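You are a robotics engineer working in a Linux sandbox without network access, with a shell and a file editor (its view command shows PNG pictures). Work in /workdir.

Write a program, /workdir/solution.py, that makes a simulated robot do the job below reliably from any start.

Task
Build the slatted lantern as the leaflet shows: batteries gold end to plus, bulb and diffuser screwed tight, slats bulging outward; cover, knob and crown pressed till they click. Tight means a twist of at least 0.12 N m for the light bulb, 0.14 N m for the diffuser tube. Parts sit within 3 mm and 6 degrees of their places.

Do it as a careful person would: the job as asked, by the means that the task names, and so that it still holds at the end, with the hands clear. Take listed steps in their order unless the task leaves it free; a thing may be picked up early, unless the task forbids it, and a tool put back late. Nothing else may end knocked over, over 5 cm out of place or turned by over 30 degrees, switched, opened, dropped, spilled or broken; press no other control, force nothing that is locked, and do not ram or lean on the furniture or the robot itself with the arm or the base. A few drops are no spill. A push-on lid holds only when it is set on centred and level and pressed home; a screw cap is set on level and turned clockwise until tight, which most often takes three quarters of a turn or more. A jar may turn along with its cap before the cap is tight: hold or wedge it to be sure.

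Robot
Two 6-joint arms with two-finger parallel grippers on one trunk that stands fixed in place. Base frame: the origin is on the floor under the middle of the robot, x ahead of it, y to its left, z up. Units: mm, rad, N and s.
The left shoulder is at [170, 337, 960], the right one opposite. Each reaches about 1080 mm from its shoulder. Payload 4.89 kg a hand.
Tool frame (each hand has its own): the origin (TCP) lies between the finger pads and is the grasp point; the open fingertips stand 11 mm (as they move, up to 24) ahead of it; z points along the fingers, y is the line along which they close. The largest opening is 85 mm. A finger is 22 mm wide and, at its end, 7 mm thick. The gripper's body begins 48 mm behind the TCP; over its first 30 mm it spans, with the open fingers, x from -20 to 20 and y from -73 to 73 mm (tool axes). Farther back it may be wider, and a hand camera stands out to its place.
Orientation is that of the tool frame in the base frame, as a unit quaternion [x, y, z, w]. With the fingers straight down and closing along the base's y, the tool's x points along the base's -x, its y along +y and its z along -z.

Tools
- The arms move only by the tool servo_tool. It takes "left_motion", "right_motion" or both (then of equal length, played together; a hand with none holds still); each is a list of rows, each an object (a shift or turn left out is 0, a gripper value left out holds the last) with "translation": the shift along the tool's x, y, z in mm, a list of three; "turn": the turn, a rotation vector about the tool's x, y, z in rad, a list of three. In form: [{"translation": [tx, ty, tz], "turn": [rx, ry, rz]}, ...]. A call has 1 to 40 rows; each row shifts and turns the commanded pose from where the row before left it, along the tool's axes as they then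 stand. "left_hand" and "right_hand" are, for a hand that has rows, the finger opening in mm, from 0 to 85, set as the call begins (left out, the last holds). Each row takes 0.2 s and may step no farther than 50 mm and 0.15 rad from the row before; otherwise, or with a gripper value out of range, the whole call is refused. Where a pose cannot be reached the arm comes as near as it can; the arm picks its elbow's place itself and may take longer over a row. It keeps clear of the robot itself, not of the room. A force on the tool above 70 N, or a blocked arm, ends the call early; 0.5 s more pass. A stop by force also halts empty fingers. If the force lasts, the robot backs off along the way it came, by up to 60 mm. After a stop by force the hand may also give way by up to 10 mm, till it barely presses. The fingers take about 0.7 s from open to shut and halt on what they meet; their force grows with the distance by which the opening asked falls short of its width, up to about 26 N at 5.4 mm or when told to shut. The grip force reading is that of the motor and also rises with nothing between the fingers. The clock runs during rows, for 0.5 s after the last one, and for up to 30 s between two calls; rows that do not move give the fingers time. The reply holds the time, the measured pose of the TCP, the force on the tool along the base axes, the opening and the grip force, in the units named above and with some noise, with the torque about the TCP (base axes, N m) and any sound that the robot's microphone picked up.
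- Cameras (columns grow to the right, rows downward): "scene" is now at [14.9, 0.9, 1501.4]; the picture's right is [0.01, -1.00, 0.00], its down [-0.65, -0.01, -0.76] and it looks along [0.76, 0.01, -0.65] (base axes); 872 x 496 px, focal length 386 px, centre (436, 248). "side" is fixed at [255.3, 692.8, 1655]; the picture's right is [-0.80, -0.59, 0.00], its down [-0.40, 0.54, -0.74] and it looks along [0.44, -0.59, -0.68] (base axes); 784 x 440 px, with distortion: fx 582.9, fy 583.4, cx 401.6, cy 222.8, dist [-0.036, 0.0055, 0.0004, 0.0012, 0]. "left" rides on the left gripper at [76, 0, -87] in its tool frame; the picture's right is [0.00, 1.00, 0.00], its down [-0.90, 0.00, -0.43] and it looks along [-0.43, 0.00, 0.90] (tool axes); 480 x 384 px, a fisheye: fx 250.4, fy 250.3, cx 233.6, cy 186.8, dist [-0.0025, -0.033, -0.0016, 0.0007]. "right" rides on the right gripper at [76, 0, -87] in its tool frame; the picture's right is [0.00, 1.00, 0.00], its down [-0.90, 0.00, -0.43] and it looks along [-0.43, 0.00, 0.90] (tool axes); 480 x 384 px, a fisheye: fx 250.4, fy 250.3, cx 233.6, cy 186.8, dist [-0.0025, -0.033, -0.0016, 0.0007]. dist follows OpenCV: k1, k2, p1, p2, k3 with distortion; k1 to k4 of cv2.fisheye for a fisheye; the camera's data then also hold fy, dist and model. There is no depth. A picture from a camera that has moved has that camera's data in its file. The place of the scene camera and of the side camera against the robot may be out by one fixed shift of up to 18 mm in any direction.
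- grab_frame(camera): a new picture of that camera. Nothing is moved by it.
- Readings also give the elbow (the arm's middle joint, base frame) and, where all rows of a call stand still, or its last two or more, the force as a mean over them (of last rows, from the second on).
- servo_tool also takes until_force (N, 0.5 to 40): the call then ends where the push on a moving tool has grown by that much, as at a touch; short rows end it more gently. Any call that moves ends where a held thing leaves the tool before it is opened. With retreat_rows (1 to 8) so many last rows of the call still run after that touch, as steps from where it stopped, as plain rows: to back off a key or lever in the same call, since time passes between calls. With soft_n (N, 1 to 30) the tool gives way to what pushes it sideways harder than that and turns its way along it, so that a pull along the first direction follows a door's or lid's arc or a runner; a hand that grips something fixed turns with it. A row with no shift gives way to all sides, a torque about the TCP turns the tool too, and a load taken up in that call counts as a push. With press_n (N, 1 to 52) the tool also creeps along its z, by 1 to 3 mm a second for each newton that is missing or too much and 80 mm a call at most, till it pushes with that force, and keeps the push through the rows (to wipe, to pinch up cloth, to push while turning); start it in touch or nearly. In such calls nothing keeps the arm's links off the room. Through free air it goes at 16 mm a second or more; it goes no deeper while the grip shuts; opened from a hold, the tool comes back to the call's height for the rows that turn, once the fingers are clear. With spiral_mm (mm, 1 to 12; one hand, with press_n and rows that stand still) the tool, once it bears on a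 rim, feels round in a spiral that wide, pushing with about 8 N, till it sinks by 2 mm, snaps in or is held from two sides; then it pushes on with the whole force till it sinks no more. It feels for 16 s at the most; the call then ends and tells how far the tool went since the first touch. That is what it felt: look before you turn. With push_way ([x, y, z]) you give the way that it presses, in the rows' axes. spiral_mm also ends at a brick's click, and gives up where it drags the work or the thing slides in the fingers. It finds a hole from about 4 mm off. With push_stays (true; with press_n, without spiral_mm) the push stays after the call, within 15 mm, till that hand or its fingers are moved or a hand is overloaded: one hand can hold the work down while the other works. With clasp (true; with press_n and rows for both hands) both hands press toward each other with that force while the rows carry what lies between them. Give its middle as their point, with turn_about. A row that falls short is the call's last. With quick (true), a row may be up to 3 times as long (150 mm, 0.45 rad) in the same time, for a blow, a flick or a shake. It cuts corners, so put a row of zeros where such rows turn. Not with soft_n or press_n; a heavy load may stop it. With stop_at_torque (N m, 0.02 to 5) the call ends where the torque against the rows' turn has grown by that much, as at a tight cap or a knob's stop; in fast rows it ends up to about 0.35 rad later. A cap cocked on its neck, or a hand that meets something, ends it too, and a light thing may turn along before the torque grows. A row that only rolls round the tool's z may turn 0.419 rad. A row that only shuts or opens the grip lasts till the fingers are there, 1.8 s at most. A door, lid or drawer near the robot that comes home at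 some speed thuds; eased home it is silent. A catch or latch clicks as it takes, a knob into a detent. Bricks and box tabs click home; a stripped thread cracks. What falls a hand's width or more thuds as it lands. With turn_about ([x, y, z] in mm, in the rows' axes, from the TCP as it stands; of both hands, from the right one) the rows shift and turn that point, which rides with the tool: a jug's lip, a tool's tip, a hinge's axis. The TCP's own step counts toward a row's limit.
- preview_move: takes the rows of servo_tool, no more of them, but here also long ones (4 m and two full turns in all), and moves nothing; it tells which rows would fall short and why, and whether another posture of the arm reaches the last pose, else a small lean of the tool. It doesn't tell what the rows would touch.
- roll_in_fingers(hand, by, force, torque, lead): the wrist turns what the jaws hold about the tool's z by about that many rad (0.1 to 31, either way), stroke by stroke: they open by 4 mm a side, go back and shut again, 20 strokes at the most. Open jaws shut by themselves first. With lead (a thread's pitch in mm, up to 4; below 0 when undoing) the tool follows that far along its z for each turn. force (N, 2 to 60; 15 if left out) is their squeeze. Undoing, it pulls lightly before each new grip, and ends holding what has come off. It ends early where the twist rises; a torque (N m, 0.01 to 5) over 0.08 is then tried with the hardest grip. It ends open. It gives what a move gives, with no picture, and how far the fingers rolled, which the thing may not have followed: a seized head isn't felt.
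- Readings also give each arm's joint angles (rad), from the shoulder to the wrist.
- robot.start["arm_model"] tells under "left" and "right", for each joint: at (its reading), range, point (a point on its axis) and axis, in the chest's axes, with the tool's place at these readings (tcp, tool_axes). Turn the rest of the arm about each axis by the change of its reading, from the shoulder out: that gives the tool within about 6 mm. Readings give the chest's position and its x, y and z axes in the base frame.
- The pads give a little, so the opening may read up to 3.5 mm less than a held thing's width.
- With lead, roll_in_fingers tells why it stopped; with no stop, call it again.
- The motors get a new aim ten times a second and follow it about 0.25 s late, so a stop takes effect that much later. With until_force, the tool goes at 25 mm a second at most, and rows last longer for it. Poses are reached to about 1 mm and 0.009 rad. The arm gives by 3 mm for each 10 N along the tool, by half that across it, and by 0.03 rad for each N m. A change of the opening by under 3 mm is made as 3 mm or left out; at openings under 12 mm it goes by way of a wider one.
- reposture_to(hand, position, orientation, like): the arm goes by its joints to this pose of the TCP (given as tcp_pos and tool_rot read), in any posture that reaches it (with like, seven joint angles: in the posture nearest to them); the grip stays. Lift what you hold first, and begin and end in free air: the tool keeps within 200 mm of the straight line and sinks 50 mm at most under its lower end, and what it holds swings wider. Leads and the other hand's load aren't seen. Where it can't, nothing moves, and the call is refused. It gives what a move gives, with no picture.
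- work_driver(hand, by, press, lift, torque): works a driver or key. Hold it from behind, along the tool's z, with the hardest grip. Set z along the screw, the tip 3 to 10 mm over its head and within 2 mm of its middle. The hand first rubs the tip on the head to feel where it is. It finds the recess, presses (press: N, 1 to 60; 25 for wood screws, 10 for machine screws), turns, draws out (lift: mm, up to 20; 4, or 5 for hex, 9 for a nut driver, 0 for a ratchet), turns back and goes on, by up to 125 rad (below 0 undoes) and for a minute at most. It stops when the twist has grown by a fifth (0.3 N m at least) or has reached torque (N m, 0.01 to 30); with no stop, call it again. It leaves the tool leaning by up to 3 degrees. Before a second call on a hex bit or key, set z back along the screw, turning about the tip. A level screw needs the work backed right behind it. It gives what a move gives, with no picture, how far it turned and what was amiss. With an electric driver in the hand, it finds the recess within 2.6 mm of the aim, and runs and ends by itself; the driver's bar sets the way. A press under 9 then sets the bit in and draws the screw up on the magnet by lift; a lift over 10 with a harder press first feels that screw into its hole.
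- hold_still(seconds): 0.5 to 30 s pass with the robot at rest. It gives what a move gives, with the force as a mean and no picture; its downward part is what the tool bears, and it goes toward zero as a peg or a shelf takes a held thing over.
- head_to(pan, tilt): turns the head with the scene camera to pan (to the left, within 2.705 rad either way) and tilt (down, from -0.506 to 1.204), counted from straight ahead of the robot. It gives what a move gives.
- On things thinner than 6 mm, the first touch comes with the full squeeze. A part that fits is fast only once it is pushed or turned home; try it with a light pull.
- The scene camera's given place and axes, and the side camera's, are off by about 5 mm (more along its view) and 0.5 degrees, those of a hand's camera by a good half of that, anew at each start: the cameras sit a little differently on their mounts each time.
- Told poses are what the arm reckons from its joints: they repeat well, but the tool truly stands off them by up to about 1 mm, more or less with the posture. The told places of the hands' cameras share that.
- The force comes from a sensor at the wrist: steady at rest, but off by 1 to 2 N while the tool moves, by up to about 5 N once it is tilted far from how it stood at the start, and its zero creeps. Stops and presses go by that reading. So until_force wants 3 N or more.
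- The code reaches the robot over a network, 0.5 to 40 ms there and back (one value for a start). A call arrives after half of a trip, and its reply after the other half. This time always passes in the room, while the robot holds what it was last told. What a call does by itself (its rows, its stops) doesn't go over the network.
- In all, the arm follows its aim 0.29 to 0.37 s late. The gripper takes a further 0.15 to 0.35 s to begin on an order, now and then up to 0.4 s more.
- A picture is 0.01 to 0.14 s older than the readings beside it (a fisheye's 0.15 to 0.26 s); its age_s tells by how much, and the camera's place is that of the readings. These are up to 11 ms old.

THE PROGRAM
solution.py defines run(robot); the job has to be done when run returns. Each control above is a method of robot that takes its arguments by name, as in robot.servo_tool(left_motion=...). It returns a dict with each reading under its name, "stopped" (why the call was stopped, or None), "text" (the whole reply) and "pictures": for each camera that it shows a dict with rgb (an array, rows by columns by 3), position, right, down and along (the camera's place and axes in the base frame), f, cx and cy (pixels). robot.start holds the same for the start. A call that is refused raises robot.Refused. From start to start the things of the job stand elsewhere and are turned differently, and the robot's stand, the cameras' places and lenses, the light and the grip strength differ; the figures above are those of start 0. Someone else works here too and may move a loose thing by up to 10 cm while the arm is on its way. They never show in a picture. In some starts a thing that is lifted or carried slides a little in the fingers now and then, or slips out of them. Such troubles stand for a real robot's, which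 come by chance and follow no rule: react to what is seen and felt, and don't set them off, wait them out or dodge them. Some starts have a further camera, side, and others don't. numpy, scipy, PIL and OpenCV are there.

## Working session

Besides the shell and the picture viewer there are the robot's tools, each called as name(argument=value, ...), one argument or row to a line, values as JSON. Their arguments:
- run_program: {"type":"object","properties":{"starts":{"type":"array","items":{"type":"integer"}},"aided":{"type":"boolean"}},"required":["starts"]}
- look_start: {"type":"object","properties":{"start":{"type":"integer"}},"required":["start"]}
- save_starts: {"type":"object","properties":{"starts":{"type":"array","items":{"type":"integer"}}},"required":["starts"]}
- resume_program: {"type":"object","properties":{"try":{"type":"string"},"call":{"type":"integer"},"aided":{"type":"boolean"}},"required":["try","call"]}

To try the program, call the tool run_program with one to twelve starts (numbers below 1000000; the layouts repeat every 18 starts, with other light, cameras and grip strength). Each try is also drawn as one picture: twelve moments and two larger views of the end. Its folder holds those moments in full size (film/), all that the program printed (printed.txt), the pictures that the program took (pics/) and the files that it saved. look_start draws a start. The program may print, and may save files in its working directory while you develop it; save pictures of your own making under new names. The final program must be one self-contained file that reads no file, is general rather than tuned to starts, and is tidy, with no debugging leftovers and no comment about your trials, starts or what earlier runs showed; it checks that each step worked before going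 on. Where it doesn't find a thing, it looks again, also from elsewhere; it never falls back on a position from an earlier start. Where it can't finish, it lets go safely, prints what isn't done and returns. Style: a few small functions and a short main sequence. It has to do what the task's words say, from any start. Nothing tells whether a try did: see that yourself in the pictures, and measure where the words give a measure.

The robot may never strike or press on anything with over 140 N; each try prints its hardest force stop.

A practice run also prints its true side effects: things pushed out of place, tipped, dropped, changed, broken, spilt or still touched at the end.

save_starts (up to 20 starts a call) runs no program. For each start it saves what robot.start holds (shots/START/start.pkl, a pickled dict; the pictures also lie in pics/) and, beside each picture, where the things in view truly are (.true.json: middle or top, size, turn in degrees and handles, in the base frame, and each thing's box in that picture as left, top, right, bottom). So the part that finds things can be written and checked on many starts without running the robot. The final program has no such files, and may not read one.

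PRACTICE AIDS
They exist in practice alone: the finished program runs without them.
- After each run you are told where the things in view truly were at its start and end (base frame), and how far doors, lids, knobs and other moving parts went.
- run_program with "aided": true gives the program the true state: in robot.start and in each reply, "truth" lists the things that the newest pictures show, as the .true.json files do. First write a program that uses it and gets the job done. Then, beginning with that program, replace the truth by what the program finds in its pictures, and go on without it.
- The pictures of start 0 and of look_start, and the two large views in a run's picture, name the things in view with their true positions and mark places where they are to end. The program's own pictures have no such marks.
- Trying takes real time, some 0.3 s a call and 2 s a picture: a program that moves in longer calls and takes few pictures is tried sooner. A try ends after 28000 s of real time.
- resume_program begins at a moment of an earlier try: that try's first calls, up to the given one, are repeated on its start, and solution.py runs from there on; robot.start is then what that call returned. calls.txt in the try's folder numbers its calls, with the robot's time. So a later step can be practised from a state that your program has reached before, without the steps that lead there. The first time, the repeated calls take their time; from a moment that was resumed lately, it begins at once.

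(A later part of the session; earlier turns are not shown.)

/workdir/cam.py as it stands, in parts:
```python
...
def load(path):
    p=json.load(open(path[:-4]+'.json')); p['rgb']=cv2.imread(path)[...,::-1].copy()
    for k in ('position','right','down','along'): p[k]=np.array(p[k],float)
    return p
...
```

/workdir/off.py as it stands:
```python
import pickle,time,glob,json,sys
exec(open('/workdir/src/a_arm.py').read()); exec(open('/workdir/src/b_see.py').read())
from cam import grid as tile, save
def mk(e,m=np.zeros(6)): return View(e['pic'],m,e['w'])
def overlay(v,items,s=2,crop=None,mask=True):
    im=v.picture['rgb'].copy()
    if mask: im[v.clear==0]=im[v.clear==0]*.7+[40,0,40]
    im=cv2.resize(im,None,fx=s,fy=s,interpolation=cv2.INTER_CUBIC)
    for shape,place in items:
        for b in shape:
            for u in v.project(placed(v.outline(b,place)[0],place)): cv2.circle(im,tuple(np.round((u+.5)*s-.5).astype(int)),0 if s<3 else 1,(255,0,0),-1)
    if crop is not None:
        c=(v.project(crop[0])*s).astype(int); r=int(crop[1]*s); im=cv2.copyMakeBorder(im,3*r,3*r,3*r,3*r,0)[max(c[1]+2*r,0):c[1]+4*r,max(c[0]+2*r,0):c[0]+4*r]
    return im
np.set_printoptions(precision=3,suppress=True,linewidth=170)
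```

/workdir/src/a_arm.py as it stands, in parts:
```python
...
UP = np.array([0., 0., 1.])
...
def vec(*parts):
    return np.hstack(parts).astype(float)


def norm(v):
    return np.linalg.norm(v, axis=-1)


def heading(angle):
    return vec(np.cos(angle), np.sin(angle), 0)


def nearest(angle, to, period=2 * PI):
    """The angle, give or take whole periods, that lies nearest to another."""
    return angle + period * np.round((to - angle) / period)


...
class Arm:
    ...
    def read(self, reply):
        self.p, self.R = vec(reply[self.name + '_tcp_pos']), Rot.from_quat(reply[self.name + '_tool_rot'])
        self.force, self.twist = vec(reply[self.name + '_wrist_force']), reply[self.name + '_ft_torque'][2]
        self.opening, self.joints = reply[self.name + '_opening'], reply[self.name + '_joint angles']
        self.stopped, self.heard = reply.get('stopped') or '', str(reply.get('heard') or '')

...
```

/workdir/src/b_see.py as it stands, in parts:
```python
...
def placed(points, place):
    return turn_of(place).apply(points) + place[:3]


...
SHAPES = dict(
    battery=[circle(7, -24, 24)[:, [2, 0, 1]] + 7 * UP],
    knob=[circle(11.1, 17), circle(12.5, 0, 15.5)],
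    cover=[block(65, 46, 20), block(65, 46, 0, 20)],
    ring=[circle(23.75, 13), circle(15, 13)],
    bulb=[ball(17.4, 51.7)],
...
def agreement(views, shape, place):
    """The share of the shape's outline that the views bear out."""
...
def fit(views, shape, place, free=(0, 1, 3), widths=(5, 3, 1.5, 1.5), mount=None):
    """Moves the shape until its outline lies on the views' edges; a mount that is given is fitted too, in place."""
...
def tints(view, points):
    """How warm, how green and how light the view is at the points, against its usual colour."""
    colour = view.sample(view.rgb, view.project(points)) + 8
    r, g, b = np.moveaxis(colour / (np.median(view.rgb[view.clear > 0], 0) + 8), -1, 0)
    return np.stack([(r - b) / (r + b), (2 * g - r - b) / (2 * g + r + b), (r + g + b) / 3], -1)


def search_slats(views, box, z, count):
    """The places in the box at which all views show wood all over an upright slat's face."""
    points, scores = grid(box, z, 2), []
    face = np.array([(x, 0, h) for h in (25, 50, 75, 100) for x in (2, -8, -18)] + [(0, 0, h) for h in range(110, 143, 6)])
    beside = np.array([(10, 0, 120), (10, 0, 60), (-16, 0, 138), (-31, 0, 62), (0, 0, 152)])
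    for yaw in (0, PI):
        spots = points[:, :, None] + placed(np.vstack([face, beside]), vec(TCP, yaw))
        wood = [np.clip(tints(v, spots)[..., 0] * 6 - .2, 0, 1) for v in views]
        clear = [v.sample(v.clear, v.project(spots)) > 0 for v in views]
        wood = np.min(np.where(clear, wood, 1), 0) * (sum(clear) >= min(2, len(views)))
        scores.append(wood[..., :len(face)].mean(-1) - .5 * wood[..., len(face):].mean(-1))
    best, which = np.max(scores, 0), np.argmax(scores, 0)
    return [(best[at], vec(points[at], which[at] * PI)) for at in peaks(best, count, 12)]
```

```bash
cd /workdir && python3 - <<'E'
s=open('/workdir/src/b_see.py').read()
s=s.replace('"""How warm, how green and how light the view is at the points, against its usual colour."""','"""How red, how yellow and how light the view is at the points, against its usual colour."""')
s=s.replace("[(r - b) / (r + b), (2 * g - r - b) / (2 * g + r + b), (r + g + b) / 3]","[(r - g) / (r + g), (g - b) / (g + b), (r + g + b) / 3]")
s=s.replace("tints(v, spots)[..., 0] * 6 - .2","tints(v, spots)[..., 0] * 15")
open('/workdir/src/b_see.py','w').write(s)
E
cat > t6.py <<'E'
from t3 import *
S=pickle.load(open('S.pkl','rb'))
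for s in (5,2):
    log,T=pickle.load(open(f'runs/012_start{s}/survey.pkl','rb')); m,b=S[s,'left']
    ov=[mk(e,m) for e in log if e['arm']=='left' and e['tag']=='over']
    c=search_slats(ov,(560,1000,b[1]+95,560),744,12)
    for sc,p in c:
        tt=min([t for t in T if 'slat' in t['name']],key=lambda t:norm(vec(t['centre'][:2])-p[:2])); a=np.radians(tt['yaw']+180); tp=vec(tt['centre'][:2],0)+11*heading(a)
        q=fit(ov,SHAPES['slat'],p,(0,1,3),(3,2,1.5)); li=np.median([tints(v,placed(np.array([(-4,0,h) for h in range(105,140,5)]),q)) for v in ov],(0,1))
        print(f'{sc:.2f}',(p-vec(tp,0))[[0,1,3]],'fit',(q-vec(tp,a))[[0,1]],round(nearest(q[3]-a,0),2),round(agreement(ov,SHAPES['slat'],q),2),tt['name'],li)
    m,b=S[s,'right']; ov=[mk(e,m) for e in log if e['arm']=='right' and e['tag']=='over']; k=vec([t for t in T if 'knob' in t['name']][0]['centre'][:2],744); cv=vec([t for t in T if 'cover' in t['name']][0]['centre'])
    for n,p in dict(knob=k+17*UP,ring=k+[82,0,12],bulb=k+[130,0,55],tube=k+[205,-4,100],crown=k+[200,-154,13],batt=k+[0,-178,12],gold=k+[0,-203,12],cover=cv,tray=k+[25,-130,0],mat=k+[25,-300,0]).items(): print(n,*[tints(v,p[None])[0] for v in ov])
E
python3 t6.py
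```

```text
0.97 [ 1.042 -1.512  0.   ] fit [-0.603 -1.985] -0.02 0.85 pale slat [0.126 0.198 0.848]
0.91 [-4.958 -4.512  0.   ] fit [-0.873 -0.142] 0.02 0.77 pale slat [0.13  0.197 0.681]
0.91 [-0.958 -2.512  0.   ] fit [-1.475 -0.103] 0.01 0.86 pale slat [0.143 0.208 0.952]
0.89 [ 1.042 -1.512  0.   ] fit [-1.183 -1.418] -0.02 0.87 pale slat [0.141 0.202 0.92 ]
0.88 [-0.958 -2.512  0.   ] fit [-1.786 -0.05 ] 0.01 0.89 pale slat [0.13  0.202 0.935]
0.83 [-0.958 -1.512  0.   ] fit [-0.444 -1.88 ] -0.03 0.85 dark slat [0.139 0.1   0.439]
0.82 [-0.958 -0.512  0.   ] fit [-1.682  0.102] -0.01 0.81 dark slat [0.136 0.068 0.398]
0.76 [-4.958 -1.512  0.   ] fit [-0.82   0.135] 0.02 0.86 dark slat [0.113 0.095 0.361]
0.75 [-4.958 -3.512  0.   ] fit [-1.543 -0.901] -0.01 0.82 dark slat [0.131 0.078 0.379]
0.72 [-1.958 -0.512  0.   ] fit [-1.51  -1.238] -0.01 0.83 dark slat [0.103 0.072 0.373]
0.48 [-30.958  -3.512   3.142] fit [-28.734  -3.763] -3.11 0.33 dark slat [0.024 0.075 0.761]
0.44 [-24.958  -3.512   3.142] fit [-20.435  -2.804] -3.12 0.48 pale slat [0.12  0.15  0.948]
knob [0.119 0.444 1.119] [0.096 0.425 1.604] [0.121 0.446 0.827]
ring [ 0.012 -0.014  2.219] [ 0.    -0.022  2.322] [-0.012 -0.022  1.341]
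bulb [0.013 0.005 1.534] [ 0.001 -0.009  1.792] [ 0.005 -0.007  1.895]
tube [0.029 0.052 0.96 ] [0.016 0.038 1.182] [0.024 0.04  1.253]
crown [0.141 0.161 0.855] [0.126 0.159 0.819] [0.144 0.196 0.903]
batt [-0.226  0.146  0.726] [-0.301  0.168  0.52 ] [-0.318  0.188  0.525]
gold [0.15  0.303 1.087] [0.14  0.241 0.678] [0.133 0.232 0.688]
cover [-0.002 -0.016  0.585] [-0.01  -0.024  0.541] [-0.004 -0.034  0.426]
tray [-0.057  0.019  0.923] [-0.064  0.001  0.794] [-0.046 -0.012  0.508]
mat [-0.003 -0.036  0.662] [-0.021 -0.051  0.675] [-0.017 -0.046  0.697]
0.96 [ 2.042 -1.096  0.   ] fit [ 0.36  -0.433] 0.03 0.82 pale slat [0.139 0.208 0.922]
0.95 [ 2.042 -0.096  0.   ] fit [-0.47 -1.78] -0.01 0.86 pale slat [0.133 0.206 0.907]
0.95 [ 1.042 -2.096  0.   ] fit [-0.508  0.196] 0.0 0.73 pale slat [0.126 0.195 0.76 ]
0.93 [ 2.042 -1.096  0.   ] fit [-0.033 -0.169] 0.03 0.85 pale slat [0.12  0.201 0.83 ]
0.87 [-2.958 -1.096  0.   ] fit [-1.063 -1.444] 0.0 0.78 dark slat [0.106 0.066 0.412]
0.87 [-0.958 -0.096  0.   ] fit [-0.611 -0.105] 0.03 0.8 dark slat [0.124 0.087 0.432]
0.85 [ 1.042 -1.096  0.   ] fit [-1.543 -1.642] -0.04 0.84 pale slat [0.118 0.198 0.821]
0.83 [-2.958 -2.096  0.   ] fit [-1.144 -2.304] -0.03 0.81 dark slat [0.112 0.079 0.401]
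0.70 [ 2.042 -1.096  0.   ] fit [-0.056 -0.115] -0.0 0.77 dark slat [0.135 0.072 0.399]
0.68 [ 2.042 -1.096  0.   ] fit [-0.035 -0.16 ] -0.01 0.83 dark slat [0.137 0.087 0.425]
0.62 [-26.958  -2.096   3.142] fit [-26.857  -2.712] -3.09 0.36 dark slat [0.115 0.089 0.51 ]
0.60 [-24.958   0.904   3.142] fit [-22.125   0.837] -3.12 0.37 pale slat [0.123 0.178 0.701]
knob [0.123 0.462 1.043] [0.106 0.425 1.542] [0.118 0.439 0.844]
ring [-0.003 -0.013  1.755] [ 0.004 -0.031  2.326] [-0.024 -0.034  1.102]
bulb [0.016 0.016 1.509] [ 0.001 -0.008  1.723] [-0.003 -0.009  1.556]
tube [0.028 0.047 1.117] [0.026 0.045 1.009] [0.028 0.037 0.752]
crown [0.133 0.175 0.858] [0.143 0.147 0.768] [0.131 0.171 0.714]
batt [-0.2    0.135  0.715] [-0.329  0.193  0.503] [-0.33   0.182  0.455]
gold [0.115 0.248 1.138] [0.157 0.272 0.556] [0.126 0.2   0.537]
cover [ 0.013 -0.007  0.621] [-0.017 -0.018  0.57 ] [-0.012 -0.042  0.45 ]
tray [-0.058  0.015  1.058] [-0.064  0.001  0.949] [-0.075  0.004  0.885]
mat [-0.001 -0.031  0.606] [-0.02  -0.049  0.529] [-0.026 -0.047  0.545]
```

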